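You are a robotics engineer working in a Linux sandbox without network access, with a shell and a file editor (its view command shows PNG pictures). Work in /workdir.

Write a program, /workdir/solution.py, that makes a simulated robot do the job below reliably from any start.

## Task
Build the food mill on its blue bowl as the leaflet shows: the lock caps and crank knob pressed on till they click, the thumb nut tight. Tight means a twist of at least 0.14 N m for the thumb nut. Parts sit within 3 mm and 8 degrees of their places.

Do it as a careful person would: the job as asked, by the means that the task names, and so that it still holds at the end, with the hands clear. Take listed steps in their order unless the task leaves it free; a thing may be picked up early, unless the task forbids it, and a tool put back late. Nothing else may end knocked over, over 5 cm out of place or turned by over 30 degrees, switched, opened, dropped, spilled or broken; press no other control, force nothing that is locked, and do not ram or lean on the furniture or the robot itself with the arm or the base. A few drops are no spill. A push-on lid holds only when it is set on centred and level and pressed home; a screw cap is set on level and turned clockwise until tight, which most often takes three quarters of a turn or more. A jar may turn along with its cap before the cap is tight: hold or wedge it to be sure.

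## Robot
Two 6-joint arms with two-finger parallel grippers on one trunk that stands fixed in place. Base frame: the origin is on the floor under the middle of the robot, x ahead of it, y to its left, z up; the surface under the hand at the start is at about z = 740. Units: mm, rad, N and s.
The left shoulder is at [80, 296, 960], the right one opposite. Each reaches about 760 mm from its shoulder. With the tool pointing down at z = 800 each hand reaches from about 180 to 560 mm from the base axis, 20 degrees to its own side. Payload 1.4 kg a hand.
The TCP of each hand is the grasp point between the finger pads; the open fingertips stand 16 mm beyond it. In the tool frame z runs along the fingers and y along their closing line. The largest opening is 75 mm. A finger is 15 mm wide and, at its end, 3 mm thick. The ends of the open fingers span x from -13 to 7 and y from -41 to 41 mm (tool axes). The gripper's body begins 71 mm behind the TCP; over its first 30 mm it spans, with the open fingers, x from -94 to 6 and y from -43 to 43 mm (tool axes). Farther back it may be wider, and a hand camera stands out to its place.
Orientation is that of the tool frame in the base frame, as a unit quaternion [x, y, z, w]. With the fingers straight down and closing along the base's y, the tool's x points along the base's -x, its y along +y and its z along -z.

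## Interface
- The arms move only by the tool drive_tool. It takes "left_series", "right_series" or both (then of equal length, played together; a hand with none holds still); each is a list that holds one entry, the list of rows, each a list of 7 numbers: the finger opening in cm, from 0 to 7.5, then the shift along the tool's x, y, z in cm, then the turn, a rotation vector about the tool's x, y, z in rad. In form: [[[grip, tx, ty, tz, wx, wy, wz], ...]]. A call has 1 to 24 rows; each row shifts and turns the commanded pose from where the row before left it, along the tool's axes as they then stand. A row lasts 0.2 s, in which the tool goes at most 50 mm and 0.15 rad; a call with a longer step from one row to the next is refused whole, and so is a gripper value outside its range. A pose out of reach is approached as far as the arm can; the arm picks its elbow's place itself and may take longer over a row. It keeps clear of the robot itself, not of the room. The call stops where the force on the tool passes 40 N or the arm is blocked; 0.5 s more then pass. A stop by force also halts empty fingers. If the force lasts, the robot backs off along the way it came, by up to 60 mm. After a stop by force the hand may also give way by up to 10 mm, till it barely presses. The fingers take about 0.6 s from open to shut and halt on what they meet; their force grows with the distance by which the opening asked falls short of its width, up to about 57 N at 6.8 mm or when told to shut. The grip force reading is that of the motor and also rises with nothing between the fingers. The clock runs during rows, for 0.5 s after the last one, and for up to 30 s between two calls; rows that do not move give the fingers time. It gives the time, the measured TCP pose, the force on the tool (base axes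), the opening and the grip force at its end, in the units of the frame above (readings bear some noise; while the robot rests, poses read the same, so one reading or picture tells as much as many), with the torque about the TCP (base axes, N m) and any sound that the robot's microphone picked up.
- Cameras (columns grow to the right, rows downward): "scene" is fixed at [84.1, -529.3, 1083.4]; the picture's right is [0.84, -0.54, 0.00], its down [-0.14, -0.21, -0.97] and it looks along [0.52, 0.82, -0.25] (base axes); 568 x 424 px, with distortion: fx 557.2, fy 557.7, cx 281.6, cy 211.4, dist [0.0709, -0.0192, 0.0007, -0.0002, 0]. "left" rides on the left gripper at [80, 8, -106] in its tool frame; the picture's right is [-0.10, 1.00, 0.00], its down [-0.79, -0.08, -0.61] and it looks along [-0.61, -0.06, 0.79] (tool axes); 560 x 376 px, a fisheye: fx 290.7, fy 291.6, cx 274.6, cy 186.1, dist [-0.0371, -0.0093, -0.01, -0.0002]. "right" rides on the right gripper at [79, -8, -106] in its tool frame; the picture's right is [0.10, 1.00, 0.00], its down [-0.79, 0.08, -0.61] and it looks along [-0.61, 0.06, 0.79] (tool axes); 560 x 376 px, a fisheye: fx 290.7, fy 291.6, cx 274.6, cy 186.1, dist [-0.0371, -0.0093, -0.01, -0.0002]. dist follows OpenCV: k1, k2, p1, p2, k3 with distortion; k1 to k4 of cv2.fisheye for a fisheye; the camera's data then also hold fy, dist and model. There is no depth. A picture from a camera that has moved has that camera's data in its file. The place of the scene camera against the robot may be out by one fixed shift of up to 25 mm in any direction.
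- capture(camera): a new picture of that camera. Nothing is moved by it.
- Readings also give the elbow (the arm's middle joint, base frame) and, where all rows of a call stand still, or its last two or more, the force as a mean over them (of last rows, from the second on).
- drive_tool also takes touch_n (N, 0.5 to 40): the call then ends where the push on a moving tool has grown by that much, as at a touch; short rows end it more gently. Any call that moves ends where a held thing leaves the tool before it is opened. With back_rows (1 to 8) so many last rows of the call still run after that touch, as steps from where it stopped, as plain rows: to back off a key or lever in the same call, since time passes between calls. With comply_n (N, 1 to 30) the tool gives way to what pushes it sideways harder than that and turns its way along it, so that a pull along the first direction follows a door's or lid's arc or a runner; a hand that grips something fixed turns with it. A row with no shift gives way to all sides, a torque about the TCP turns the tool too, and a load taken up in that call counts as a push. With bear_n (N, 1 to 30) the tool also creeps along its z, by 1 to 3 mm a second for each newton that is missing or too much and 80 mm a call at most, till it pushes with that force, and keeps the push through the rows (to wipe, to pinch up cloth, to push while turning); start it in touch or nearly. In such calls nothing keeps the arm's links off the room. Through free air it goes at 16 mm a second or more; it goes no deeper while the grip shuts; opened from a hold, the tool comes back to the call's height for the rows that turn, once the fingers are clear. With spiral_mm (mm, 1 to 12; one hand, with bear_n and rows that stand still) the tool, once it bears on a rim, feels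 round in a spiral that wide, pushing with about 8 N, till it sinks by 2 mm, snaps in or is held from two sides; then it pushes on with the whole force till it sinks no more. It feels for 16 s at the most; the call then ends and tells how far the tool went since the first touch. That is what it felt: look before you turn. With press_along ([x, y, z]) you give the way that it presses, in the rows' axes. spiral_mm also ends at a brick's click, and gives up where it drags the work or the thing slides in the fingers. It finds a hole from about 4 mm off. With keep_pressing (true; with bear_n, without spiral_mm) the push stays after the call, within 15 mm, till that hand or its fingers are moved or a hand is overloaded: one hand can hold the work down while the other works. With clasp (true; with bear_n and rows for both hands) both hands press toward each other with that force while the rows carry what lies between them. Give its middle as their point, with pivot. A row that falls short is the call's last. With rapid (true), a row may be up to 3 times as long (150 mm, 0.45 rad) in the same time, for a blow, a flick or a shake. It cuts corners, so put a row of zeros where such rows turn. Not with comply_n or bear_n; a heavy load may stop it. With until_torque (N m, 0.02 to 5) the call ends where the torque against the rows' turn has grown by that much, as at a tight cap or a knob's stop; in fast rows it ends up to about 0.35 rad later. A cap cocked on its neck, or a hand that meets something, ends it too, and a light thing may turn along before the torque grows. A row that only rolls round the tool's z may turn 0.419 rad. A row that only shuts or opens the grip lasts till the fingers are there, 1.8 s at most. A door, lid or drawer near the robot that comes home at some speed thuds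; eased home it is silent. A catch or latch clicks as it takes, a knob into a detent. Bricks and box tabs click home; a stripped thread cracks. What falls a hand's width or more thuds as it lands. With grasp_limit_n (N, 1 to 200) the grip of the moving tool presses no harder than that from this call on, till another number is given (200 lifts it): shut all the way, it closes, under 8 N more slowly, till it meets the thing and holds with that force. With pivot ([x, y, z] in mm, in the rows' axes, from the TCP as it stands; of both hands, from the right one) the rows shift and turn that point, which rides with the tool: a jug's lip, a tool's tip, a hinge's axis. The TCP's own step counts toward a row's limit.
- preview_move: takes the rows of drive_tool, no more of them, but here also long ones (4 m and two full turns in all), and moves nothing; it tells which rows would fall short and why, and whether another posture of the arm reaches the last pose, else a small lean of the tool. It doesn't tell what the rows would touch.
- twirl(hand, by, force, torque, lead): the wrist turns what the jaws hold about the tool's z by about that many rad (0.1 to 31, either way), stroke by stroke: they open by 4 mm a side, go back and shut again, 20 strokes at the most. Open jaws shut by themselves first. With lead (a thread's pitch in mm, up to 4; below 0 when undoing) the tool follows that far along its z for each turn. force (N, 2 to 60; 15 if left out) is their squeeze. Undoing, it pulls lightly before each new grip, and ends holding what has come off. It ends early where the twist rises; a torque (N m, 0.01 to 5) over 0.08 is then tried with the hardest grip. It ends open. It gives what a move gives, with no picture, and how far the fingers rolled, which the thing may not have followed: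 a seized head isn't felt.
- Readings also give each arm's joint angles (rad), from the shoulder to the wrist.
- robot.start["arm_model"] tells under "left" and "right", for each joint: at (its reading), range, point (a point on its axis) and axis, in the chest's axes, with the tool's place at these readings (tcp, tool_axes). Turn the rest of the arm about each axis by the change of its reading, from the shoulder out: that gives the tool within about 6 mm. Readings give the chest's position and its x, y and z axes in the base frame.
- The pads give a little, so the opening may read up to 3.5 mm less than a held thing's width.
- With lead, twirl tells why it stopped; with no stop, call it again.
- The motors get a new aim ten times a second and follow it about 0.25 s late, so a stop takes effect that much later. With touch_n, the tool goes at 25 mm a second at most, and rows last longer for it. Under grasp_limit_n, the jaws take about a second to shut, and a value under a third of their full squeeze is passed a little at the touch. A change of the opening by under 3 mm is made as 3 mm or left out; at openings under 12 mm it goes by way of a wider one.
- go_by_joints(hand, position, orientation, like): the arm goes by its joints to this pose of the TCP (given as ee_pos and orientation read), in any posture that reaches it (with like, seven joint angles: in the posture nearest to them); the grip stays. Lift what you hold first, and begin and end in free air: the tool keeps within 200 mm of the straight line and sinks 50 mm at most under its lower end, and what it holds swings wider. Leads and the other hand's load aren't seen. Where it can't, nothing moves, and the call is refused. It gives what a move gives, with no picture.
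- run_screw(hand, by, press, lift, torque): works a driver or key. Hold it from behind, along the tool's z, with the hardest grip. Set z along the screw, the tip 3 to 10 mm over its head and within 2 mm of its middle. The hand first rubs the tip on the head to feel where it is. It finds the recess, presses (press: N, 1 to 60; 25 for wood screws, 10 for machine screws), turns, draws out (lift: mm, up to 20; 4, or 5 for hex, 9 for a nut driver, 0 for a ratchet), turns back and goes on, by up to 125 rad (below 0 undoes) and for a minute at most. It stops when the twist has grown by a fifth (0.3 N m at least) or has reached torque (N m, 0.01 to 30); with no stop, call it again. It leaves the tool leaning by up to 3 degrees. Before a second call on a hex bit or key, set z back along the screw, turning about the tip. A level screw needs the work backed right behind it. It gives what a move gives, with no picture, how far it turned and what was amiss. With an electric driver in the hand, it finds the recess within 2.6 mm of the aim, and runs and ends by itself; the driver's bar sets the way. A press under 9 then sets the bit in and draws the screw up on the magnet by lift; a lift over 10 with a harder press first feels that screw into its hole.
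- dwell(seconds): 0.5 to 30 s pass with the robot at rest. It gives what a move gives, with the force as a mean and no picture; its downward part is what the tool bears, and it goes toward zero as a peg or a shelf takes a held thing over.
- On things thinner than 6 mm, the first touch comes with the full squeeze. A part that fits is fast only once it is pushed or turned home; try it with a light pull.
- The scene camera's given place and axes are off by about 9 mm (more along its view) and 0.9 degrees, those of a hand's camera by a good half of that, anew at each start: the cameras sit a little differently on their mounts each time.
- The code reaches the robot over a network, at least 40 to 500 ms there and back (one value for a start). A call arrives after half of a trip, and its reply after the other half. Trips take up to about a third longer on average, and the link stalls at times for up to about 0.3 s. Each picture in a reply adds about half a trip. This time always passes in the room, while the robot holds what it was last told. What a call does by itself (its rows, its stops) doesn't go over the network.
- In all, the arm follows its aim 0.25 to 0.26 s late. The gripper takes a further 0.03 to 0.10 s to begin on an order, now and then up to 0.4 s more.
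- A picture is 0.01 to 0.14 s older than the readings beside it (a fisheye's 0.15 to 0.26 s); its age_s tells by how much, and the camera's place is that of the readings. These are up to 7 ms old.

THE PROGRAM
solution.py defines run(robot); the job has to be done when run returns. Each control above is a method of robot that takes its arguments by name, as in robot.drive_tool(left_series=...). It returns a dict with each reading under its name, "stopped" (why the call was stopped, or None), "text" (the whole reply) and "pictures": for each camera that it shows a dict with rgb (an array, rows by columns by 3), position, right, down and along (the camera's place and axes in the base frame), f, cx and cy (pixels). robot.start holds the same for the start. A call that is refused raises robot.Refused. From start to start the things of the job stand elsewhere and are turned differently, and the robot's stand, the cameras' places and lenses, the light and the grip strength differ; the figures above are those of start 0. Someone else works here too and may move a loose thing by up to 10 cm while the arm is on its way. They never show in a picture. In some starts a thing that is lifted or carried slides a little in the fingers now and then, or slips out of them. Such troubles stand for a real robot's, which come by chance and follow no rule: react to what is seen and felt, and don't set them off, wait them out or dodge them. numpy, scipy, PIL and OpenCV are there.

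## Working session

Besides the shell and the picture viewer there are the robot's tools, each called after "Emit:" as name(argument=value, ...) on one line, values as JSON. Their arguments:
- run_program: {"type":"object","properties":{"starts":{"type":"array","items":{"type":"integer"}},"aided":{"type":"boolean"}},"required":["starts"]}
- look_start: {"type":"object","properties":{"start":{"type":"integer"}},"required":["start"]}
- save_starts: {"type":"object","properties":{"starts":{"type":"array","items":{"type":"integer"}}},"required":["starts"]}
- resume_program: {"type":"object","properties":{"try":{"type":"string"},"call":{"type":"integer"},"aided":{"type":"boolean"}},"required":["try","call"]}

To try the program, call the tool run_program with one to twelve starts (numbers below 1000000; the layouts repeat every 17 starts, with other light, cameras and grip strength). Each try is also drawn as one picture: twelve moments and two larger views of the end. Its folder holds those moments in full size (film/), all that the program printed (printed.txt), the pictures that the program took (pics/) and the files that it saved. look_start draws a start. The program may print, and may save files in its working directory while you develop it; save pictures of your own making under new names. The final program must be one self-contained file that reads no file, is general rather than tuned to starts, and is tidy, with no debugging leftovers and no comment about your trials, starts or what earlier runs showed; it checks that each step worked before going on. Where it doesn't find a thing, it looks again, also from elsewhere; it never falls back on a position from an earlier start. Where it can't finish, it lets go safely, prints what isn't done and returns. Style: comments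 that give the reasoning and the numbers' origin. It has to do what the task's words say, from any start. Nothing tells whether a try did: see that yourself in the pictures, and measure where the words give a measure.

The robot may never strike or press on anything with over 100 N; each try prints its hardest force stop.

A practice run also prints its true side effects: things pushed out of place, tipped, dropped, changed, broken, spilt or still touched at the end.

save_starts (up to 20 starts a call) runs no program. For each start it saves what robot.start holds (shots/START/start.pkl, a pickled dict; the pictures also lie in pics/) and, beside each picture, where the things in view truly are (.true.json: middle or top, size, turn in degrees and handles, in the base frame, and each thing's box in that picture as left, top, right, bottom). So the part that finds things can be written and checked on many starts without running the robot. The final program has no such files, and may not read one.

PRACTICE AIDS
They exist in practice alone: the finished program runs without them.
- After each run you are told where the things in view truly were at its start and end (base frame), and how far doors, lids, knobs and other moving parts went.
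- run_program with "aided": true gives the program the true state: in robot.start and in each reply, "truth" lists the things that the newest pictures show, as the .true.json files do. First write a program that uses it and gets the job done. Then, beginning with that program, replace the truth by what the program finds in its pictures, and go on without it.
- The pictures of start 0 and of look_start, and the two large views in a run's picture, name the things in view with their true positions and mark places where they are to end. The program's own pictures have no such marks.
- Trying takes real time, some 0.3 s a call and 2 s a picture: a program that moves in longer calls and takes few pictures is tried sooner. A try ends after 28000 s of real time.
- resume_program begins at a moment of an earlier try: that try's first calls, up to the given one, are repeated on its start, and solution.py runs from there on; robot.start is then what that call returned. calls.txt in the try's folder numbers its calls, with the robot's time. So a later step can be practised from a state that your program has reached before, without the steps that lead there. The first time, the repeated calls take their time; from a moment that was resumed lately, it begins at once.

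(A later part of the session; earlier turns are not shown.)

```bash
cd /workdir; ls; wc -l src/*.py; cat src/c_parts.py
```

```text
ba.pkl
bak
cases.pkl
ck.py
col.pkl
count.txt
crop.py
dev
dumpfits.py
e1.py
e2.py
e3.py
e4.py
e5.py
e6.py
e7.py
e8.py
e9.py
ed.py
elb.pkl
fing.pkl
fric.pkl
lag.py
lg.py
lib.py
m1.txt
m2.txt
mk.sh
mock.py
mock2.py
ov.py
pics
resume.txt
rows.pkl
rp.py
runs
s0.txt
s1.txt
shapefit.py
shots
show.sh
solution.py
src
src_b036
src_b037
src_b038
src_b040
src_b041
src_b043
src_b048
start0
t1.py
t10.py
t11.py
t12.py
t13.py
t14.py
t15.py
t16.py
t17.py
t18.py
t19.py
t2.py
t20.py
t21.py
t22.py
t23.py
t24.py
t25.py
t26.py
t27.py
t28.py
t29.py
t3.py
t30.py
t31.py
t32.py
t33.py
t34.py
t35.py
t36.py
t37.py
t38.py
t39.py
t4.py
t40.py
t41.py
t42.py
t43.py
t44.py
t45.py
t46.py
t47.py
t48.py
t49.py
t5.py
t50.py
t51.py
t52.py
t53.py
t54.py
t55.py
t56.py
t57.py
t58.py
t59.py
t6.py
t60.py
t61.py
t62.py
t63.py
t64.py
t65.py
t66.py
t67.py
t68.py
t69.py
t7.py
t70.py
t71.py
t72.py
t73.py
t74.py
t75.py
t76.py
t77.py
t78.py
t79.py
t8.py
t80.py
t81.py
t82.py
t83.py
t84.py
t85.py
t86.py
t87.py
t88.py
t89.py
t9.py
t90.py
t91.py
t92.py
t93.py
t94.py
t95.py
t96.py
t97.py
tab.py
tr.py
tw0.pkl
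tw1.pkl
v
   131 src/a_math.py
   172 src/b_solids.py
   151 src/c_parts.py
   188 src/d_sight.py
   101 src/e_kin.py
   209 src/f_belief.py
   204 src/g_hand.py
   277 src/h_cell.py
   399 src/i_find.py
   373 src/j_carry.py
   368 src/k_build.py
   152 src/l_screw.py
  2725 total
# ----------------------------------------------------------------------------------------------
# Models of the parts and of the gripper, measured from close pictures. A part's origin is the
# middle of its foot as it stands in the finished mill, with z up along its bore.
# ----------------------------------------------------------------------------------------------

POST_X, PIN_X = 73.0, 48.0          # the hopper's posts and the crank's pin, from the mill's axis


def ear(side):
    """One of the hopper's two ears, with its post."""
    outline = [(side * 62, -13), (side * 85, -13), (side * 85, 13), (side * 62, 13)]
    return prism(outline, 64.3, 70, seams=(3,)), rod(4, 70, 92.2, (side * POST_X, 0), soft=(1,))


def blade(start, pieces=5):
    """One of the rotor's two blades, as flat pieces: it curls up by 16 mm over 143 degrees."""
    def corner(i, r, under=0):
        a = start + (143 * i / pieces - 2) * DEG
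        return r * math.cos(a), r * math.sin(a), 0.2 + 16.2 * (i / pieces) ** 2.3 - under

    return [Hull([corner(k, r, under) for k in (i, i + 1) for r in (9, 36.5) for under in (0, 0.2)],
                 [(corner(i, 36.5), corner(i + 1, 36.5))]
                 + [(corner(k, 11), corner(k, 36.5)) for k in (i, i + 1) if k in (0, pieces)])
            for i in range(pieces)]


SHAPES = {
    'bowl': Shape(Lathe([(0, 0), (48, 0), (62.8, 33.3), (62.8, 62), (57.6, 62), (57.6, 33.7), (45, 9), (0, 9)])),
    'hopper': Shape(Lathe([(32, 0), (42, 0), (42, 18), (53.5, 18), (53.5, 11), (56, 11), (56, 18), (64, 18), (64, 21),
                           (43.5, 21), (62.5, 69.1), (59, 69.1), (38.7, 12), (38.7, 3), (32, 3)], soft=(2, 3, 4, 6, 9)),
                    *ear(1), *ear(-1)),
    'disc': Shape(Lathe([(0, 0), (38, 0), (38, 2.4), (5.9, 2.4), (5.9, 28.5), (0, 28.5)], soft=(3,))),
    'rotor': Shape(Lathe([(0, 0), (10.5, 0), (10.5, 34), (5.5, 34), (5.5, 78), (4.5, 78), (4.5, 87.5), (2.9, 87.5),
                          (2.9, 99), (0, 99)], soft=(1, 3, 5, 7)), *blade(0), *blade(math.pi)),
    'spring': Shape(Lathe([(6, 0), (7.6, 0), (7.6, 19.8), (6, 19.8)], soft=(0, 3))),
    'collar': Shape(tube(6.5, 10.9, 0, 10)),
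    'bridge': Shape(bar(-84.3, 84.3, 11, 0, 10.1, holes=[(0, 6.2), (POST_X, 4.5), (-POST_X, 4.5)])),
    'cap': Shape(rod(8.25, 0, 16.4)),
    'crank': Shape(tube(4.8, 10.9, 0, 10), bar(9, PIN_X - 5, 6.9, 0, 6.2, seams=(1, 3)),
                   rod(8.9, 0, 6.3, (PIN_X, 0)), rod(4, 6.3, 26, (PIN_X, 0), soft=(1,))),
    'nut': Shape(Lathe([(0, 0), (7.4, 0), (7.4, 13.3), (13.4, 13.3), (13.4, 21.6), (0, 21.6)])),
    'knob': Shape(Lathe([(5.2, 0), (11, 0), (11, 31.3), (0, 31.3), (0, 21), (5.2, 21)], soft=(5,))),
}


# The ways a part may rest, as tilt and roll in degrees: first as it is laid out, then as it may
# land when dropped. The large parts are too steady to tip over.
UPRIGHT, ON_SIDE = (0, 0), (90, 0)
RESTS = {'spring': [UPRIGHT, ON_SIDE], 'collar': [UPRIGHT, ON_SIDE], 'cap': [UPRIGHT, ON_SIDE],
         'knob': [ON_SIDE, UPRIGHT], 'nut': [UPRIGHT, (65, 0), ON_SIDE, (180, 0)],
         'bridge': [UPRIGHT, (90, 90)], 'crank': [UPRIGHT, (90, 87.6), (90, -87.6)]}


def resting(name, tilt=0.0, roll=0.0):
    """Pose of a part that touches z = 0 with its middle over the origin: rolled about its axis,
    then tilted toward +x."""
    R = rot_y(tilt) @ rot_z(roll)
    T = frame(R, -R @ SHAPES[name].middle)
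    return raised(T, -apply(T, SHAPES[name].points)[:, 2].min())


def rests(name):
    return [resting(name, tilt * DEG, roll * DEG) for tilt, roll in RESTS.get(name, [UPRIGHT])]


def attitude(pose):
    return tilt_of(pose), math.atan2(pose[2, 1], -pose[2, 0])


def fallen(pose):
    return tilt_of(pose) > 40 * DEG


def slanted(pose):
    """Neither upright nor upside down."""
    return abs(pose[2, 2]) < 0.975


def landed(name, pose, tilt=None):
    """The pose on the table under this one, with the given tilt or else the next one it can fall to."""
    now, roll = attitude(pose)
    if tilt is None:
        tilt = max(t for t in (0, 65, 90, 180) if t < now / DEG + 10) * DEG
    heading = yaw_of(pose @ frame(rot_z(-roll) @ rot_y(-now)))
    return frame(rot_z(heading), (*apply(pose, SHAPES[name].middle)[:2], TABLE)) @ resting(name, tilt, roll)


# A finger in the tool's frame, from its inner face outward. Sections: (z, back x, thickness).
FINGER_FRONT = 6.5
FINGER_SECTIONS = [(16, -5.7, 2.65), (-10.3, -30, 7.1), (-40, -62, 19.3), (-56, -94, 26)]


def finger_shape(side):
    corners = [[(x, side * y, z) for x in (FINGER_FRONT, back) for y in (0, thick)]
               for z, back, thick in FINGER_SECTIONS]
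    # Grown by 1 mm, so that no edge is looked for right beside the finger's own.
    return Shape(*(Hull(a + b, grow=1.0) for a, b in zip(corners, corners[1:])))


def finger_cloud(side):
    """Points along a finger's four long edges, 3 mm apart near its tip."""
    z = -np.concatenate([np.arange(-16, 10, 3), np.arange(10, 57, 5.75)])
    depth, back, thick = np.array(FINGER_SECTIONS).T
    back, thick = np.interp(-z, -depth, back), np.interp(-z, -depth, thick)
    return np.vstack([np.column_stack([back + (FINGER_FRONT - back) * k, side * y, z])
                      for k in (0, 0.5, 1) for y in (0 * z, thick)])


FINGERS = {side: finger_shape(side) for side in (1, -1)}
FINGER_CLOUDS = {side: finger_cloud(side) for side in (1, -1)}
PALM = Shape(Hull(list(itertools.product((-94, 7), (-50, 50), (-56, -100))), grow=1.0))
PALM_CLOUD = np.array([(x, y, -58) for x in np.linspace(-94, 7, 9) for y in np.linspace(-45, 45, 9)])
# Balls (centres, radius) about the camera with its rod, and about the motor and the wrist.
HAND_BALLS = [(np.array([(80, -10, -106), (80, 10, -106), (90, 0, -120), (45, 0, -115)]), 24.0),
              (np.array([(-43, 0, -105), (-43, 0, -140), (-43, 0, -175)]), 45.0)]
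BODY = Shape(Hull(list(itertools.product((6, 114), (-34, 34), (-82, -144)))),
             Hull(list(itertools.product((-90, 4), (-46, 46), (-100, -220)))))


def gripper_shapes(T, opening):
    return [(FINGERS[s], T @ shift(y=s * opening / 2)) for s in (1, -1)] + [(PALM, T)]


def gripper_cloud(opening):
    return np.vstack([FINGER_CLOUDS[s] + (0, s * opening / 2, 0) for s in (1, -1)] + [PALM_CLOUD])


class FingerOutline:
    """The open fingers' outline as their own camera sees it: the outer edge, the tip, and the
    inner face's back edge."""

    middle, radius = np.array([0.0, 0.0, -10.0]), 45.0

    def __init__(self, opening):
        self.half = opening / 2

    def edges(self, eye, gap):
        outer = [(FINGER_FRONT, 2.95, 14), (FINGER_FRONT, 7.1, -10.3), (FINGER_FRONT, 22.2, -47)]
        inner = [(-8.6, 0, 13), (-13.4, 0, 8), (-19.7, 0, 0), (-25.8, 0, -10), (-32.2, 0, -20)]
        tip = [(FINGER_FRONT, 0.8, 16), (FINGER_FRONT, 2.0, 16)]
        found = []
        for line, step in ((outer, 2.0), (inner, 2.0), (tip, 0.4)):
            for side in (1, -1):
                X = (np.array(line) + (0, self.half, 0)) * (1, side, 1)
                found += [sample_line(a, b, step) for a, b in zip(X, X[1:])]
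        return np.vstack([e[0] for e in found]), np.vstack([e[1] for e in found])

    def hides(self, X, eye):
        return np.zeros(len(X), bool)
```

```bash
cd /workdir; cat src/k_build.py
```

```text
# ----------------------------------------------------------------------------------------------
# Building the mill, in the leaflet's order.
# ----------------------------------------------------------------------------------------------

# For each part: what carries it, the height of its foot over that one's, how far above that
# seat it first meets the mill, and how high over the seat it is brought in.
SEATS = {'hopper': ('bowl', 44, 10, 45), 'disc': ('hopper', 3, 10, 90), 'rotor': ('disc', 3, 26, 85),
         'spring': ('rotor', 34, 65, 85), 'collar': ('rotor', 54, 45, 65), 'bridge': ('hopper', 71, 34, 55),
         'cap': ('hopper', 81, 11, 35), 'crank': ('rotor', 77.5, 21, 45), 'nut': ('rotor', 95.5, 4, 35),
         'knob': ('crank', 6, 19.5, 40)}
CLICKING = ('cap', 'knob')          # they stand 2 mm proud until they click, at 8 to 19 N
HEX = 60 * DEG                      # the crank sits on a hexagon of the shaft
ATTEMPTS = 6                        # for each part


class Builder:
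    def __init__(self, robot):
        self.cell = Cell(robot)
        self.finder = Finder(self.cell)
        self.porter = Porter(self.cell, self.finder)
        self.belief, self.hand = self.cell.belief, self.cell.left
        self.done = [self.cell.part('bowl')]
        self.shaken = False         # whether a setback may have moved the mill

    def carrier(self, part):
        return self.cell.part(SEATS[part.name][0])

    def goal(self, part):
        return self.carrier(part).pose @ part.seat

    def seats(self, part):
        """The poses that the part may take, in the frame of what carries it."""
        carrier, height = self.carrier(part).pose, SEATS[part.name][1]
        ahead = self.hand.heading_to(carrier[:3, 3]) - yaw_of(carrier)
        if part.name == 'hopper':
            # With the ears toward the left arm, the fingers later close across the bridge.
            return [frame(rot_z(ahead + a * DEG), height * UP) for a in (0, 15, -15)]
        if part.name == 'cap':
            # The far post first: the camera hangs low over the near one meanwhile.
            first = [p.seat[0, 3] for p in self.done if p.name == 'cap']
            return [shift(-first[0] if first else math.copysign(POST_X, math.cos(ahead)), 0, height)]
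        if part.name == 'crank':
            return [frame(rot_z(k * HEX), height * UP) for k in range(6)]
        return [shift(PIN_X * (part.name == 'knob'), 0, height)]

    # ---- keeping track of the mill

    def disturb(self, mm):
        """Admits that a touch may have shifted the mill, and moved what is loose in it."""
        steady = self.cell.part('bridge') in self.done
        play = {'bowl': ((1, 1, 0), 0), 'hopper': ((0.1, 0.1, 0), (0, 0, 1)), 'disc': ((0.4, 0.4, 0), 0),
                'rotor': (0, (0, 0, 3)) if steady else ((0.5, 0.5, 0), (0.4, 0.4, 3)), 'crank': (0, (0, 0, 3))}
        for part in self.done:
            if part.name in play:
                self.belief.loosen(part, mm * spreads(*play[part.name]))

    def expect_mill(self, *views):
        if not any(fit.good for view in views for part, fit in view.fits.items() if part in self.done):
            raise Setback('the mill is not where it was seen')

    def views_of_mill(self, height, distance):
        """Pictures of the mill from above, from one side after the other."""
        self.cell.park(self.cell.right)
        for pitch, aside in ((5, 0), (25, 25), (20, -25), (20, 50), (20, -50)):
            self.cell.go_see(self.hand, apply(self.cell.part('bowl').pose, height * UP), distance, pitch * DEG, aside * DEG)
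            yield self.cell.look(self.hand)

    def find_mill(self):
        """Makes sure where the mill stands and which way its ears point: a knock changes both."""
        cell = self.cell
        bowl, hopper, bridge = map(cell.part, ('bowl', 'hopper', 'bridge'))
        if hopper not in self.done:
            return self.porter.locate(bowl)
        views = []
        for view in self.views_of_mill(100, 300):
            views.append(view)
            before = self.belief.snapshot()
            for mm in (2, 8, 25):
                self.belief.loosen(bowl, spreads((mm, mm, 0), 0))
                if cell.measure(view, [hopper], 0.5)[hopper].good:
                    break
                self.belief.restore(before)
            if len(views) > 1 and self.finder.find_turn(bridge if bridge in self.done else hopper, views, hopper, math.pi):
                return
        raise Setback('the mill can\'t be made out')

    def find_crank(self):
        """Looks from above how the crank and the rotor stand; gives the angle between their hexagons."""
        rotor, crank = self.cell.part('rotor'), self.cell.part('crank')
        self.disturb(0.7)
        seat = frame(rot_z(round(yaw_of(crank.local) / HEX) * HEX), SEATS['crank'][1] * UP)
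        self.belief.put(crank, rotor, rotor.pose @ seat, spreads(0.5, (1, 1.5, 4)))
        # Once the knob is on, it hides much of the crank, and is itself the plainer mark;
        # the crank's own edges then make the turn exact.
        mark = next((part for part in self.cell.parts if part.parent is crank), crank)
        views = []
        for view in self.views_of_mill(110, 220):
            views.append(view)
            if len(views) > 2 and self.finder.find_turn(mark, views, rotor):
                break
        else:
            raise Setback('the crank is not seen on the mill')
        if mark is not crank:
            for view in views:
                self.cell.measure(view, [crank])
        # The rotor's blades lie deep in the hopper and show faintly, so their fit is begun
        # from several turns within the hexagon's play.
        before, tries = self.belief.snapshot(), []
        for turn in np.arange(-12, 13, 6) * DEG:
            self.belief.spin(rotor, turn)
            self.belief.spin(crank, -turn)
            tries.append((sum(self.cell.measure(view, [rotor])[rotor].match for view in views), self.belief.snapshot()))
            self.belief.restore(before)
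        self.belief.restore(max(tries, key=lambda each: each[0])[1])
        return wrap(yaw_of(crank.local), HEX)

    # ---- putting a part on

    def bring(self, part):
        """Brings the part over its seat, with the other camera watching."""
        cell, porter, hand, carrier = self.cell, self.porter, self.hand, self.carrier(part)
        meets, rise = SEATS[part.name][2:]
        hold, goal = porter.approach(part, [carrier.pose @ seat for seat in self.seats(part)], rise)
        part.seat = inv(carrier.pose) @ goal
        porter.pick(hand, part, hold, 35 if part.parent is None else rise)
        cell.travel(hand, porter.tool_for(hand, raised(self.goal(part), rise)))
        self.disturb(0.5)
        self.expect_mill(porter.check_load(hand, [carrier]))
        hand.bound_for = [porter.tool_for(hand, raised(self.goal(part), z)) for z in (0, rise / 2)]
        cell.go_see(cell.right, apply(self.goal(part), max(meets, rise - 30) * UP), 270 if part.name == 'hopper' else 230, 62 * DEG)
        hand.bound_for = []
        cell.look(cell.right, [carrier, part])

    def look_twice(self, part):
        """Each camera is unsure along its own line of sight; the two cross at about 60 degrees."""
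        carrier = self.carrier(part)
        self.expect_mill(self.porter.check_load(self.hand, [carrier]), self.cell.look(self.cell.right, [carrier, part]))

    def insert(self, part):
        """Lowers the part until it rests on its seat. The bores have about 0.5 mm of play; where
        one catches, the hand feels for it, and failing that lifts the part and measures again."""
        porter, hand = self.porter, self.hand
        level = SEATS[part.name][2] + 3
        # The soft arm tells a height to about 2 mm.
        seated = 6.5 if part.name in CLICKING else 2.5 if part.name == 'nut' else 4.5
        for tries in range(6):
            hand.line(porter.tool_for(hand, raised(self.goal(part), level + 5)), 10)
            for looks in range(4):
                self.look_twice(part)
                goal = self.goal(part)
                if looks and norm((part.pose - goal)[:2, 3]) < 0.45:
                    break
                porter.hover(hand, raised(goal, level), 0.4)
            height = porter.lower(hand, goal)
            if height > seated and (tries or part.name not in ('hopper', 'disc', 'bridge')):
                height = porter.feel(hand, goal)
                self.disturb(1.0)
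                if height < seated:
                    porter.hover(hand, raised(goal, max(height, 1.0)), 1.0)
            if height < -5 and not self.cell.clicked:
                raise Setback(f'the {part.name} has passed beside its seat')
            if height < seated or self.cell.clicked:
                return
            level, hand.aim = height + 3, hand.state.q
            self.disturb(0.5)
        raise Setback(f'the {part.name} catches {height:.0f} mm over its seat')

    def press(self, part, T, point, most):
        """From the tool's pose T, pushes harder and harder with a point of the tool, until the part
        clicks or bears 'most'. The push leans toward the bowl's foot, so that it can't tip the mill."""
        hand = self.hand
        inward = (self.cell.part('bowl').pose - self.goal(part))[:3, 3] * (1, 1, 0)
        direction = unit(unit(inward) * (norm(inward) - 42) / 125 - UP)
        q = hand.straight(T)[-1]
        for asked in range(12, 61, 6):      # about 0.6 of it arrives
            if self.cell.clicked or hand.force[2] > most:
                break
            hand.drive([hand.pushing(q, asked * direction, point)], 3)
            if hand.halted:
                return
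        hand.drive([q], 2)

    def press_top(self, part):
        """Presses with the shut fingertips. Unlike a held part, a free one can't jam askew."""
        cell, hand = self.cell, self.hand
        cell.park(cell.right)
        hold = self.porter.plan(hand, part, [part.pose], 45)[1]
        if hold is None:
            raise Setback(f'there is no way to reach the {part.name}')
        R, corner = hold.at(part.pose)[:3, :3], np.array([FINGER_FRONT - 1.5, 0, 16])

        def touching(height):
            return frame(R, apply(part.pose, (part.shape.height + height) * UP) - R @ corner)

        cell.travel(hand, touching(30), 60)
        for height in (17, 13):
            if not cell.look(hand, [part]).fits[part].good:
                raise Setback(f'the {part.name} is not seen on the mill')
            hand.line(touching(height), 6)
        # The fingers shut well above the part: if they slip over its edge, that sounds like its click.
        hand.set_grip(0, grasp_limit_n=15)
        hand.line(touching(6), 3)
        hand.settle(touching(4), corner, 1.0)
        self.press(part, touching(0), corner, 29)
        hand.line(raised(hand.pose, 40))
        if not cell.clicked:
            raise Setback(f'the {part.name} does not click')

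    def check_seat(self, part):
        """Looks whether the part sits. Sideways its bore holds it; its height and lean may be amiss."""
        cell, carrier = self.cell, self.carrier(part)
        # A free crank droops by about 8 degrees until the nut is on.
        droop = 5 if part.name == 'crank' else 0
        # The spring's outline also fits one coil, or 7 mm, higher or lower.
        highest = 8 if part.name == 'spring' else 4.5 if part.name in ('crank', *CLICKING) else 2.5
        self.disturb(0.7)
        self.belief.loosen(part, spreads(1.5, (1.5, 1.5 + droop, 1.5)))
        self.belief.assume(carrier, part, part.seat, spreads((0.6, 0.6, FREE), FREE))
        seen, height, lean = False, FREE, FREE
        for hand, pitch in ((cell.left, None), (cell.right, None), (cell.left, 5), (cell.left, 30)):
            if pitch is not None:
                if seen and abs(height) < highest and lean < 5 + 2 * droop:
                    break
                self.belief.loosen(part, spreads((0, 0, 2), (2, 2, 0)))
                cell.go_see(hand, part.middle, 200, pitch * DEG)
            seen |= cell.look(hand, [carrier, part]).fits[part].good
            off = inv(part.seat) @ part.local
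            height, lean = off[2, 3], tilt_of(off) / DEG
        if not seen:
            raise Setback(f'the {part.name} is not seen on the mill')
        if abs(height) > highest or lean > 5 + 2 * droop:
            raise Setback(f'the {part.name} sits {height:.1f} mm high and leans by {lean:.0f} degrees')
        self.belief.assume(carrier, part, part.seat, spreads((0.5, 0.5, 0.3), (0.3, FREE if droop else 0.3, FREE)))

    def present_crank(self):
        """The knob comes with the hand nearly level, whose camera would meet the mill if the
        crank's pin stood on the far side. So the shaft is turned on by its nut."""
        crank = self.cell.part('crank')
        for _ in range(3):
            off = wrap(yaw_of(crank.pose) - self.hand.heading_to(crank.pose[:3, 3]) - math.pi)
            if abs(off) < 85 * DEG:
                return
            Screwing(self, self.cell.part('nut')).turn_on((off - 45 * DEG) % (2 * math.pi))
            self.find_crank()

    def centre_crank(self, knob):
        """The hexagon has 12 degrees of play to either side, and the nut drags the crank to the
        end of it. So the crank is pushed back to the middle by its knob. The fingers stay loose:
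        a load along the knob would cock the crank, and the shaft would turn along."""
        porter, hand, rotor = self.porter, self.hand, self.cell.part('rotor')
        for _ in range(4):
            askew = self.find_crank()
            if abs(askew) < 3.5 * DEG:
                return
            way, obstacles = unit(cross(UP, knob.middle - rotor.middle)), self.cell.obstacles(knob)
            holds = [hold.turned(turn) for hold in holds_for('knob', knob.pose) for turn in ROUND]
            squares = [abs(hold.at(knob.pose)[:3, 1] @ way) for hold in holds]
            costs = [hold.cost + 4 / square + porter.strain(hand, hold, knob.pose, obstacles, 20, 45) if square > 0.5 else FREE
                     for hold, square in zip(holds, squares)]
            if min(costs) == FREE:
                raise Setback('there is no way to hold the knob')
            best = np.argmin(costs)
            porter.close_on(hand, knob, holds[best], 15)
            hand.set_grip(hand.state.opening + 4)
            # The finger first crosses a gap of about 2 mm.
            hand.line(turning(rotor.middle, -askew - math.copysign(2 / PIN_X / squares[best], askew)) @ hand.pose, 1)
            hand.set_grip(hand.state.opening + 10)
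            hand.line(raised(hand.pose, 45))
        raise Setback(f'the crank stays {askew / DEG:.0f} degrees askew on the shaft')

    def stays(self, part):
        """Whether an earlier attempt has left the part on so far that pulling it off might lift the mill."""
        if part.parent is not self.carrier(part) or part.name not in ('nut', *CLICKING):
            return False
        if self.cell.clicked:
            return True
        self.belief.loosen(part, spreads((0.5, 0.5, 2), 0))
        self.porter.locate(part)
        return part.parent is not None and (part.name == 'nut' or part.local[2, 3] < part.seat[2, 3] + 4.5)

    def mount(self, part):
        """Puts the part on, going on from wherever an earlier attempt has left it."""
        if self.shaken or part.name in ('hopper', 'bridge'):
            self.find_mill()
        if part.name == 'knob' or part.name == 'nut' and self.shaken:
            self.find_crank()
        part.astray, self.shaken = self.shaken and part.parent is None, False
        if not self.stays(part):
            if part.name == 'knob':
                self.present_crank()
            self.bring(part)
            self.insert(part)
            if part.name in CLICKING:
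                self.press(part, self.porter.tool_for(self.hand, self.goal(part)), PADS[:3, 3], 20)
            if part.name != 'nut':
                self.porter.let_go(self.hand, self.carrier(part), 16 if part.name == 'hopper' else 10,
                                   (70 if part.name == 'disc' else 45) * UP)
        if part.name == 'nut':
            return Screwing(self, part).run()
        self.check_seat(part)
        if part.name in CLICKING and not self.cell.clicked:
            self.press_top(part)
        if part.name == 'knob':
            self.centre_crank(part)

    # ---- setbacks

    def withdraw(self, hand, blind):
        """Takes off any push, lifts the hand clear, and puts back on the table what it holds."""
        hand.bound_for = []
        hand.drive([hand.state.q], 1)
        part = hand.load
        if part is not None and (hand.emptied() or self.cell.clicked):
            hand.load = None
            if part.seat is not None and norm((part.pose - self.goal(part))[:2, 3]) < 6:
                self.belief.put(part, self.carrier(part), self.goal(part), spreads(2, 3))
            else:
                self.finder.lay(part, landed(part.name, part.pose), 20, 20)
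        if hand.load is None:
            hand.set_grip(min(hand.state.opening + 12, 75))
        # What is held may still be on the shaft, 65 mm down it at most.
        for rise in (90, 70, 45, 20):
            if hand.pose[2, 3] + rise < 1020 and hand.reach(raised(hand.pose, rise), hand.state.q, 0.2) is not None:
                hand.line(raised(hand.pose, rise), 12)
                break
        if hand.load is not None:
            self.porter.put_back(hand, blind)

    def recover(self):
        """Frees both hands; gives whether they are empty."""
        self.shaken = True
        for hand in self.cell.hands:
            for tries in range(4):
                try:
                    self.withdraw(hand, blind=tries > 0)
                    break
                except Setback as setback:
                    print(f'While clearing the {hand.side} hand: {setback}.')
        return all(hand.load is None for hand in self.cell.hands)

    def persist(self, step, *arguments):
        """Tries a step until it works; gives whether it did."""
        for _ in range(ATTEMPTS):
            try:
                step(*arguments)
                return True
            except Setback as setback:
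                print(f'Setback: {setback}.')
                if not self.recover():
                    break
        return False

    def clear_hands(self):
        for hand in self.cell.hands:
            self.cell.park(hand)

    def build(self):
        if self.persist(self.finder.survey):
            for part in self.cell.parts[1:]:
                self.cell.clicked = False
                if not self.persist(self.mount, part):
                    break
                self.done.append(part)
        self.persist(self.clear_hands)
        missing = [part.name for part in self.cell.parts if part not in self.done]
        print('Not put on: ' + ', '.join(missing) + '.' if missing else 'The food mill is built.')
```

```bash
cd /workdir; cat src/j_carry.py
```

```text
# ----------------------------------------------------------------------------------------------
# Taking a part up and putting it down.
# ----------------------------------------------------------------------------------------------

ROUND = [i * 15 * DEG for i in range(24)]
# The turns about its axis that leave a part the same for the fingers.
TURNS = {'hopper': [0, math.pi], 'bridge': [0, math.pi], 'crank': [0]}
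# Width between the fingers, height of the fingertips over the foot, and top of the gripped wall.
PINCH = {'disc': (11, 11, 28), 'rotor': (11, 52, 77), 'spring': (15, 7, 20), 'collar': (22, 2, 10),
         'bridge': (22, 2, 10), 'cap': (16.5, 5, 16.5), 'crank': (22.5, 2, 10), 'nut': (26.5, 11, 21.5),
         'knob': (22, 14, 31.5)}
# Fallen over, a part is gripped across its axis at this height, or by its faces, so far apart.
WAIST = {'spring': 11, 'collar': 5.5, 'cap': 9.5, 'nut': 17.5, 'knob': 18.8}
FACES = {'collar': 10, 'bridge': 10, 'crank': 10, 'cap': 16.4, 'knob': 31.3}
PADS = shift(z=10)                  # the middle of a pinch, in the tool's frame
HARDEST = 200                       # as a limit of the grip's force, this lifts it
AWKWARD = 22                        # beyond this strain, a part is first moved to a better place


class Hold:
    """A way to hold a part: the tool's pose in the part's frame."""

    def __init__(self, tool, width, cost, slant=np.zeros(3)):
        self.tool, self.width, self.cost = tool, width, cost
        self.slant = slant          # sideways part of the way in, for each mm of its height

    def turned(self, turn):
        R = rot_z(turn)
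        return Hold(frame(R) @ self.tool, self.width, self.cost, R @ self.slant)

    def at(self, pose, back=0.0):
        """The tool's pose for a part's pose, drawn back along the way in."""
        return raised(pose @ shift(*self.slant * back) @ self.tool, back)


def pinch(pitch, tips, top):
    """The tool's pose for gripping an upright wall on the z axis. The fingers' lowest corner is
    at the height 'tips', and the middle of the pads meets the middle of the wall they cover."""
    R = aimed(0, pitch)
    z = tips - min((R @ (x, 0, 16))[2] for x in (FINGER_FRONT, FINGER_SECTIONS[0][1]))
    covered = min(top - tips, 24)
    pad = R @ (-0.15 * covered, 0, 16 - covered / 2)
    return frame(R, (-pad[0], 0, z))


def fallen_holds(name, pose):
    """Gripped across its axis with the tool leaned back, a part stands up as the tool leans forward."""
    rest, grips = resting(name, *attitude(pose)), []
    if name in WAIST:
        x, y, z = apply(rest, WAIST[name] * UP)
        tips = max(3, z - 8)
        grips += [(frame(rot_z(a), (x, y, 0)), tips, 2 * z - tips, PINCH[name][0], 0) for a in (0, math.pi)]
    if name in FACES and abs(pose[2, 2]) < 0.2:
        x, y, z = apply(rest, FACES[name] / 2 * UP)
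        grips += [(frame(rot_z(a * DEG), (x, y, 0)), z - 2, 2 * z, FACES[name], 3) for a in (90, -90)]
    return [Hold(inv(rest) @ at @ pinch(pitch * DEG, tips, top), width, extra + cost)
            for at, tips, top, width, extra in grips
            for pitch, cost in ((-30, 0), (-22, 1), (-14, 2), (0, 3), (12, 2), (22, 1), (35, 2), (45, 3))]


def ready(name, pose):
    """Whether a part can go to the mill from this pose. Only the knob has room there for a level hand."""
    return name == 'knob' or not fallen(pose)


def righted(name, pose):
    """The tilted pose at which a fallen part is let go, to drop onto its foot. The tool can't lean
    through the whole right angle at table height; the flat parts tip back from up to 63 degrees."""
    return landed(name, pose, (15 if name in WAIST else 48) * DEG)


def holds_for(name, pose):
    if fallen(pose):
        return fallen_holds(name, pose)
    # Leaned by 22 degrees, a finger is symmetric about the vertical and needs the least room.
    pitches = [(p * DEG, abs(p - 22) / 8) for p in (22, 28, 14, 34, 40, 45, 50, 0)]
    if name == 'hopper':
        # By the wall, which leans out by 21 degrees and is 57 mm from the axis 14 mm under the rim.
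        found = []
        for bearing, side, (pitch, cost) in itertools.product(range(45, 136, 15), (1, -1), pitches[:4]):
            wall = frame(rot_z((bearing - 90 * side) * DEG)) @ frame(rot_x(-side * 21 * DEG), (0, side * 55.7, 55))
            found.append(Hold(wall @ pinch(pitch, -12, 14), 3.5, cost + abs(bearing - 90) / 45,
                              wall[:3, 2] / wall[2, 2] - UP))
        return found
    width, tips, top = PINCH[name]
    bearings = (0, 20, -20, 180, 160, 200) if name == 'crank' else (0,)
    found = [Hold(frame(rot_z(b * DEG)) @ pinch(pitch, tips, top), width, cost + abs(wrap(b, 180)) / 20)
             for pitch, cost in pitches for b in bearings]
    if name == 'crank':
        # Where there is no room at its hub, it is first moved by its pin.
        found += [Hold(frame(rot_z(b), (PIN_X, 0, 0)) @ pinch(pitch, 11, 26), 8, AWKWARD + cost)
                  for pitch, cost in pitches[:5] for b in ROUND[::2]]
    return found


class Porter:
    """Plans holds and carries them out."""

    def __init__(self, cell, finder):
        self.cell, self.belief, self.finder = cell, cell.belief, finder
        self.shunned = []           # tool poses that proved hard to get to or to grasp at

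    # ---- planning

    def strain(self, hand, hold, pose, obstacles, spare, back):
        """How awkward it is to hold a part at that pose with the fingers 'spare' mm open, and to
        come or go by 'back' mm; endless if it can't be done."""
        T = hold.at(pose)
        q = hand.reach(T)
        if q is None:
            return FREE
        room = min(hand.chain.room(q), hand.chain.room(hand.reach(hold.at(pose, back), q)))
        if room < 0:
            return FREE
        wrist = hand.chain.wrist(q)
        gap = min(self.cell.clearance(hold.at(pose, b), wrist, hold.width + spare, obstacles, enough=12, passing=False)
                  for b in (0, 12, 30))
        sunk = max(0, TABLE - apply(T, gripper_cloud(hold.width))[:, 2].min())
        if gap < 1.5 or sunk > 4:
            return FREE
        failures = sum(norm(twist_of(inv(S) @ T) / spreads(12, 12)) < 1 for S in self.shunned)
        # Within 120 mm of each other, one wrist meets the other hand's camera.
        crowding = max(0, 250 - norm((T - self.cell.other(hand).pose)[:2, 3])) / 4
        return (0.5 * (12 - gap) + 0.4 * max(0, 12 - room / DEG) + 5 * max(0, 1 - q[2])
                + abs(q[5]) + abs(q[4] - math.pi / 2) + 6 * failures + crowding + sunk)

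    def options(self, hand, hold, name, poses, obstacles, spare, back):
        """Over the poses and the part's turns, easiest first: (strain, turned hold, pose)."""
        found = []
        for pose, turn in itertools.product(poses, [0] if slanted(poses[0]) else TURNS.get(name, ROUND)):
            option = hold.turned(turn)
            T = option.at(pose)
            aside = abs(wrap(yaw_of(T @ frame(rot_z(math.pi / 2))) - math.pi / 2 - hand.heading_to(T[:3, 3])))
            found.append((aside, option, pose))
        weighed = []
        for aside, option, pose in sorted(found, key=lambda f: f[0]):
            if aside < min([110 * DEG] + [w[0] + 0.5 for w in weighed]):
                # At the mill, a hand that comes from aside spoils the other camera's view.
                cost = max(0, aside / DEG - 40) / 2 * (pose[2, 3] > TABLE + 20)
                weighed.append((cost + self.strain(hand, option, pose, obstacles, spare, back), option, pose))
        return sorted((w for w in weighed if w[0] < FREE), key=lambda w: w[0])

    def plan(self, hand, part, goals, rise, start=None):
        """The easiest way from the part's pose, or from a supposed one, to one of the goals:
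        (cost, hold at the start, the part's pose at the goal for that same hold)."""
        pose = part.pose if start is None else start
        others = self.cell.obstacles(part, hand)
        best = FREE, None, None
        for hold in sorted(holds_for(part.name, pose), key=lambda h: h.cost):
            takings = hold.cost < best[0] and self.options(
                hand, hold, part.name, [pose], others + [(part.shape, inv(pose))], 20, 45)
            givings = takings and self.options(hand, hold, part.name, goals, others, 8, rise)
            if givings and hold.cost + takings[0][0] + givings[0][0] < best[0]:
                ends = [self.first_allowed(hand, options) if start is None else options[0] for options in (takings, givings)]
                (there, taken, _), (here, given, goal) = ends
                if hold.cost + there + here < best[0]:
                    best = hold.cost + there + here, taken, given.at(goal) @ inv(taken.tool)
        return best

    def first_allowed(self, hand, options):
        """Only the robot knows exactly where its own body and other arm are in the way. Corrections
        need about 8 mm more."""
        allowed = (option for option in options if hand.clear_of_robot([option[1].at(option[2], b) for b in (45, 0)], 8))
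        return next(allowed, (FREE, None, None))

    def free_poses(self, part, rest):
        """For each place that both arms reach, the best first: the poses in which the part can
        rest there with room for the fingers."""
        others = self.cell.obstacles(part)

        def room(X):
            return min(shape.clearance(apply(into, X), 90) for shape, into in others)

        spots = []
        for x, y in itertools.product(range(300, 601, 20), range(-140, 241, 20)):
            gap = room(np.array([(x, y, TABLE + z) for z in (3, 15, 30, 60)], float))
            if gap > 20 and x > self.cell.front + 25:
                spots.append((math.hypot(x - 390, y - 70) / 30 + max(0, 45 + min(part.shape.spread, 45) - gap) / 4, x, y))
        for _, x, y in sorted(spots):
            poses = [frame(rot_z(a), (x, y, TABLE)) @ rest for a in (ROUND[::2] if part.name in TURNS or slanted(rest) else [0])]
            clouds = [apply(pose, part.shape.cloud) for pose in poses]
            poses = [pose for pose, X in zip(poses, clouds) if self.cell.on_table(X, 15).all() and room(X) > 12]
            if poses:
                yield poses

    # ---- holding

    def close_on(self, hand, part, hold, force):
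        cell = self.cell
        self.shunned.append(hold.at(part.pose))
        span = min(hold.width + 24, 75)
        cell.travel(hand, hold.at(part.pose, 45), max(span, 45))
        for back in (14, 1):
            if not surely_there(part, cell.look(hand, [part]).fits[part]):
                raise Setback(f'the {part.name} is not where it was seen')
            hand.grip = span
            hand.line(hold.at(part.pose, back), step=6 + back)
        hand.settle(hold.at(part.pose), (0, 0, 12), within=1.0)
        hand.set_grip(0, grasp_limit_n=force)
        # The pads give, so the opening reads up to 3.5 mm short of the width.
        if not max(hold.width - 4.5, 1.5) < hand.state.opening < hold.width + 2.5:
            raise Setback(f'the fingers closed to {hand.state.opening} mm on the {part.name}')
        self.shunned.pop()

    def grasp(self, hand, part, hold):
        self.close_on(hand, part, hold, HARDEST)
        part.last_rest = part.pose if part.parent is None else None
        self.belief.attach(part, hand)
        hand.load, hand.hold, hand.held_width = part, hold, hand.state.opening
        # The pads centre the part and square it up; along them it stays where it was.
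        self.belief.loosen(part, spreads((0.4, 2, 0.4), (3, 1, 3)), hand.pose @ PADS)
        self.belief.assume(hand, part, inv(hold.tool), spreads((FREE, 0.3, FREE), (1, FREE, 1)), hold.tool @ PADS)
        self.admit_swivel(hand, 6)

    def admit_swivel(self, hand, degrees):
        """Gripped by its round hub or pin, the crank may turn about it."""
        if hand.load.name == 'crank':
            self.belief.loosen(hand.load, spreads(0, (0, 0, degrees)), frame(hand.load.pose[:3, :3], (hand.pose @ PADS)[:3, 3]))

    def pick(self, hand, part, hold, lift=35):
        self.grasp(hand, part, hold)
        hand.line(raised(hand.pose, lift))
        self.check_load(hand)

    def check_load(self, hand, things=()):
        """Measures how the part lies in the fingers by now, and the things too."""
        part = hand.load
        if hand.emptied():
            raise Setback(f'the {part.name} has slipped out of the fingers')
        self.belief.loosen(part, spreads((0.7, 0.05, 0.7), (0.2, 2, 0.2)), hand.pose @ PADS)
        before = self.belief.snapshot()
        view = self.cell.look(hand, [*things, part])
        # A part that is mostly hidden, deep in the hopper, tells nothing either way.
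        if view.fits[part].match < 0.6 and view.fits[part].seen > 0.25:
            first = self.belief.snapshot()
            self.belief.restore(before)
            self.belief.loosen(part, spreads((4, 0.2, 4), (0.5, 10, 0.5)), hand.pose @ PADS)
            self.admit_swivel(hand, 8)
            wider = self.cell.measure(view, [*things, part])[part]
            if not wider.good or wider.match < view.fits[part].match + 0.05:
                self.belief.restore(first)
                if not view.fits[part].good:
                    raise Setback(f'the {part.name} can\'t be made out in the fingers')
        return view

    def tool_for(self, hand, pose):
        """The tool's pose that gives the held part this pose."""
        return pose @ inv(hand.load.local)

    def hover(self, hand, pose, within):
        """Brings the held part's foot there."""
        T = self.tool_for(hand, pose)
        hand.line(T, 6)
        hand.settle(T, hand.load.local[:3, 3], within)

    def lower(self, hand, pose):
        """Lowers the held part toward the pose until it bears on something, and gives how high
        over the pose that is. In free air friction changes the force read by up to 3 N."""
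        def height():
            return hand.load.pose[2, 3] - pose[2, 3]

        free, planned, level = hand.force[2], hand.straight(self.tool_for(hand, raised(pose, height())))[-1], height()
        while level > -9 and hand.force[2] < free + 4:
            level -= 3
            q = hand.straight(self.tool_for(hand, raised(pose, level)))[-1]
            hand.drive([hand.aim + q - planned + 0.6 * (planned - hand.state.q)], 2)
            planned = q
            if hand.halted or hand.emptied():
                raise Setback(f'lowering the {hand.load.name} was stopped: {hand.halted}')
        return height() + hand.SAG * (hand.force[2] - free)

    def feel(self, hand, pose):
        """Feels for the hole in a spiral, and gives the height over the pose afterwards. The
        spiral is wide, because the loose shaft leans along by up to 3 mm before anything slides."""
        hand.drive([], 2, bear_n=5, spiral_mm=6, press_along=(-hand.pose[2, :3]).tolist())
        hand.aim = hand.state.q
        return hand.load.pose[2, 3] - pose[2, 3] + 5 * hand.SAG

    def let_go(self, hand, parent, spare, away):
        part = hand.load
        hand.aim = hand.state.q
        self.belief.attach(part, parent)
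        hand.load = None
        hand.set_grip(hand.state.opening + spare)
        hand.line(shift(*away) @ hand.pose)

    def set_down(self, hand, pose, blind=False):
        """Blind, it allows for a part that has slid down as far as it can: 30 mm, for the rotor."""
        part = hand.load
        self.shunned.append(self.tool_for(hand, pose))
        self.cell.travel(hand, self.tool_for(hand, raised(pose, 60 if blind else 30)))
        self.shunned.pop()
        if not blind:
            self.check_load(hand)
        self.hover(hand, raised(pose, 36 if blind else 6), 1.5)
        self.lower(hand, pose)
        # A part that is let go tilted may lean on a finger, which is then drawn out lengthwise.
        rest = landed(part.name, pose)
        part.astray = tilt_of(pose) > tilt_of(rest) + 5 * DEG
        self.let_go(hand, None, 10 if part.astray else 14, 40 * (-hand.pose[:3, 2] if part.astray else UP))
        self.finder.lay(part, rest, 3, 5)

    def put_back(self, hand, blind):
        """Puts the held part where it was taken from, or, if that was the mill, on a free place.
        Blind, the part is taken to lie in the fingers as it was grasped."""
        part, hold = hand.load, hand.hold
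        self.cell.park(self.cell.other(hand))
        if blind:
            self.belief.put(part, hand, hand.pose @ inv(hold.tool), spreads(3, 5))
        else:
            self.check_load(hand)
        if part.last_rest is not None:
            return self.set_down(hand, part.last_rest, blind)
        for poses in self.free_poses(part, resting(part.name)):
            for _, given, pose in self.options(hand, hold, part.name, poses, self.cell.obstacles(part), 14, 45):
                return self.set_down(hand, given.at(pose) @ inv(hold.tool), blind)
        raise Setback(f'there is no place to put the {part.name} down')

    # ---- fetching

    def locate(self, part):
        """Makes sure where a part is just now, and which way up."""
        there = part.known and not part.astray and self.finder.confirm(self.cell.hand_for(part.middle), part)
        if not there:
            self.finder.search(part)
        if part.name in ('cap', 'knob') and (fallen(part.pose) or not there):
            self.finder.orient(part)

    def approach(self, part, goals, rise):
        """Gets the part to where the left hand can take it to one of the goals; gives the hold
        and that goal. One that has landed upside down needs three moves at most."""
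        cell = self.cell
        for moves in range(4):
            self.locate(part)
            cell.park(cell.right)
            cost, hold, goal = self.plan(cell.left, part, goals, rise) if ready(part.name, part.pose) else (FREE, None, None)
            if cost < AWKWARD or part.parent is not None or moves == 3 or not self.bring_near(part, goals, rise):
                break
        if hold is None:
            raise Setback(f'there is no way to hold the {part.name}')
        return hold, goal

    def onward(self, part, pose, goals, rise):
        """How awkward the left hand's next move would be with the part at that pose."""
        if not ready(part.name, pose):
            middle = apply(pose, part.shape.middle)
            goals, rise = [turning(middle, a) @ righted(part.name, pose) for a in ROUND[::2]], 35
        return self.plan(self.cell.left, part, goals, rise, pose)[0]

    def bring_near(self, part, goals, rise):
        """Moves the part to where the left hand can go on with it; gives whether there was a way.
        If it can, it stands a fallen part up on the way, or lays one that is upside down on its side."""
        cell = self.cell
        cell.park(cell.left)
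        tilt, roll = attitude(part.pose)
        tilts = [min(tilt, 105 * DEG)]
        if not ready(part.name, part.pose) and tilt < 120 * DEG:
            tilts.insert(0, tilt_of(righted(part.name, part.pose)))
        for tilt in tilts:
            plans = [(FREE, None, None, None)]
            for poses in itertools.islice(self.free_poses(part, resting(part.name, tilt, roll)), 12):
                poses = [p for p in poses if self.onward(part, landed(part.name, p), goals, rise) < AWKWARD - 3]
                plans += [(*self.plan(hand, part, poses, 35), hand) for hand in cell.hands if poses]
                if min(plan[0] for plan in plans) < AWKWARD / 2:
                    break
            _, hold, pose, hand = min(plans, key=lambda plan: plan[0])
            if hold is not None:
                self.pick(hand, part, hold)
                self.set_down(hand, pose)
                return True
        return False
```

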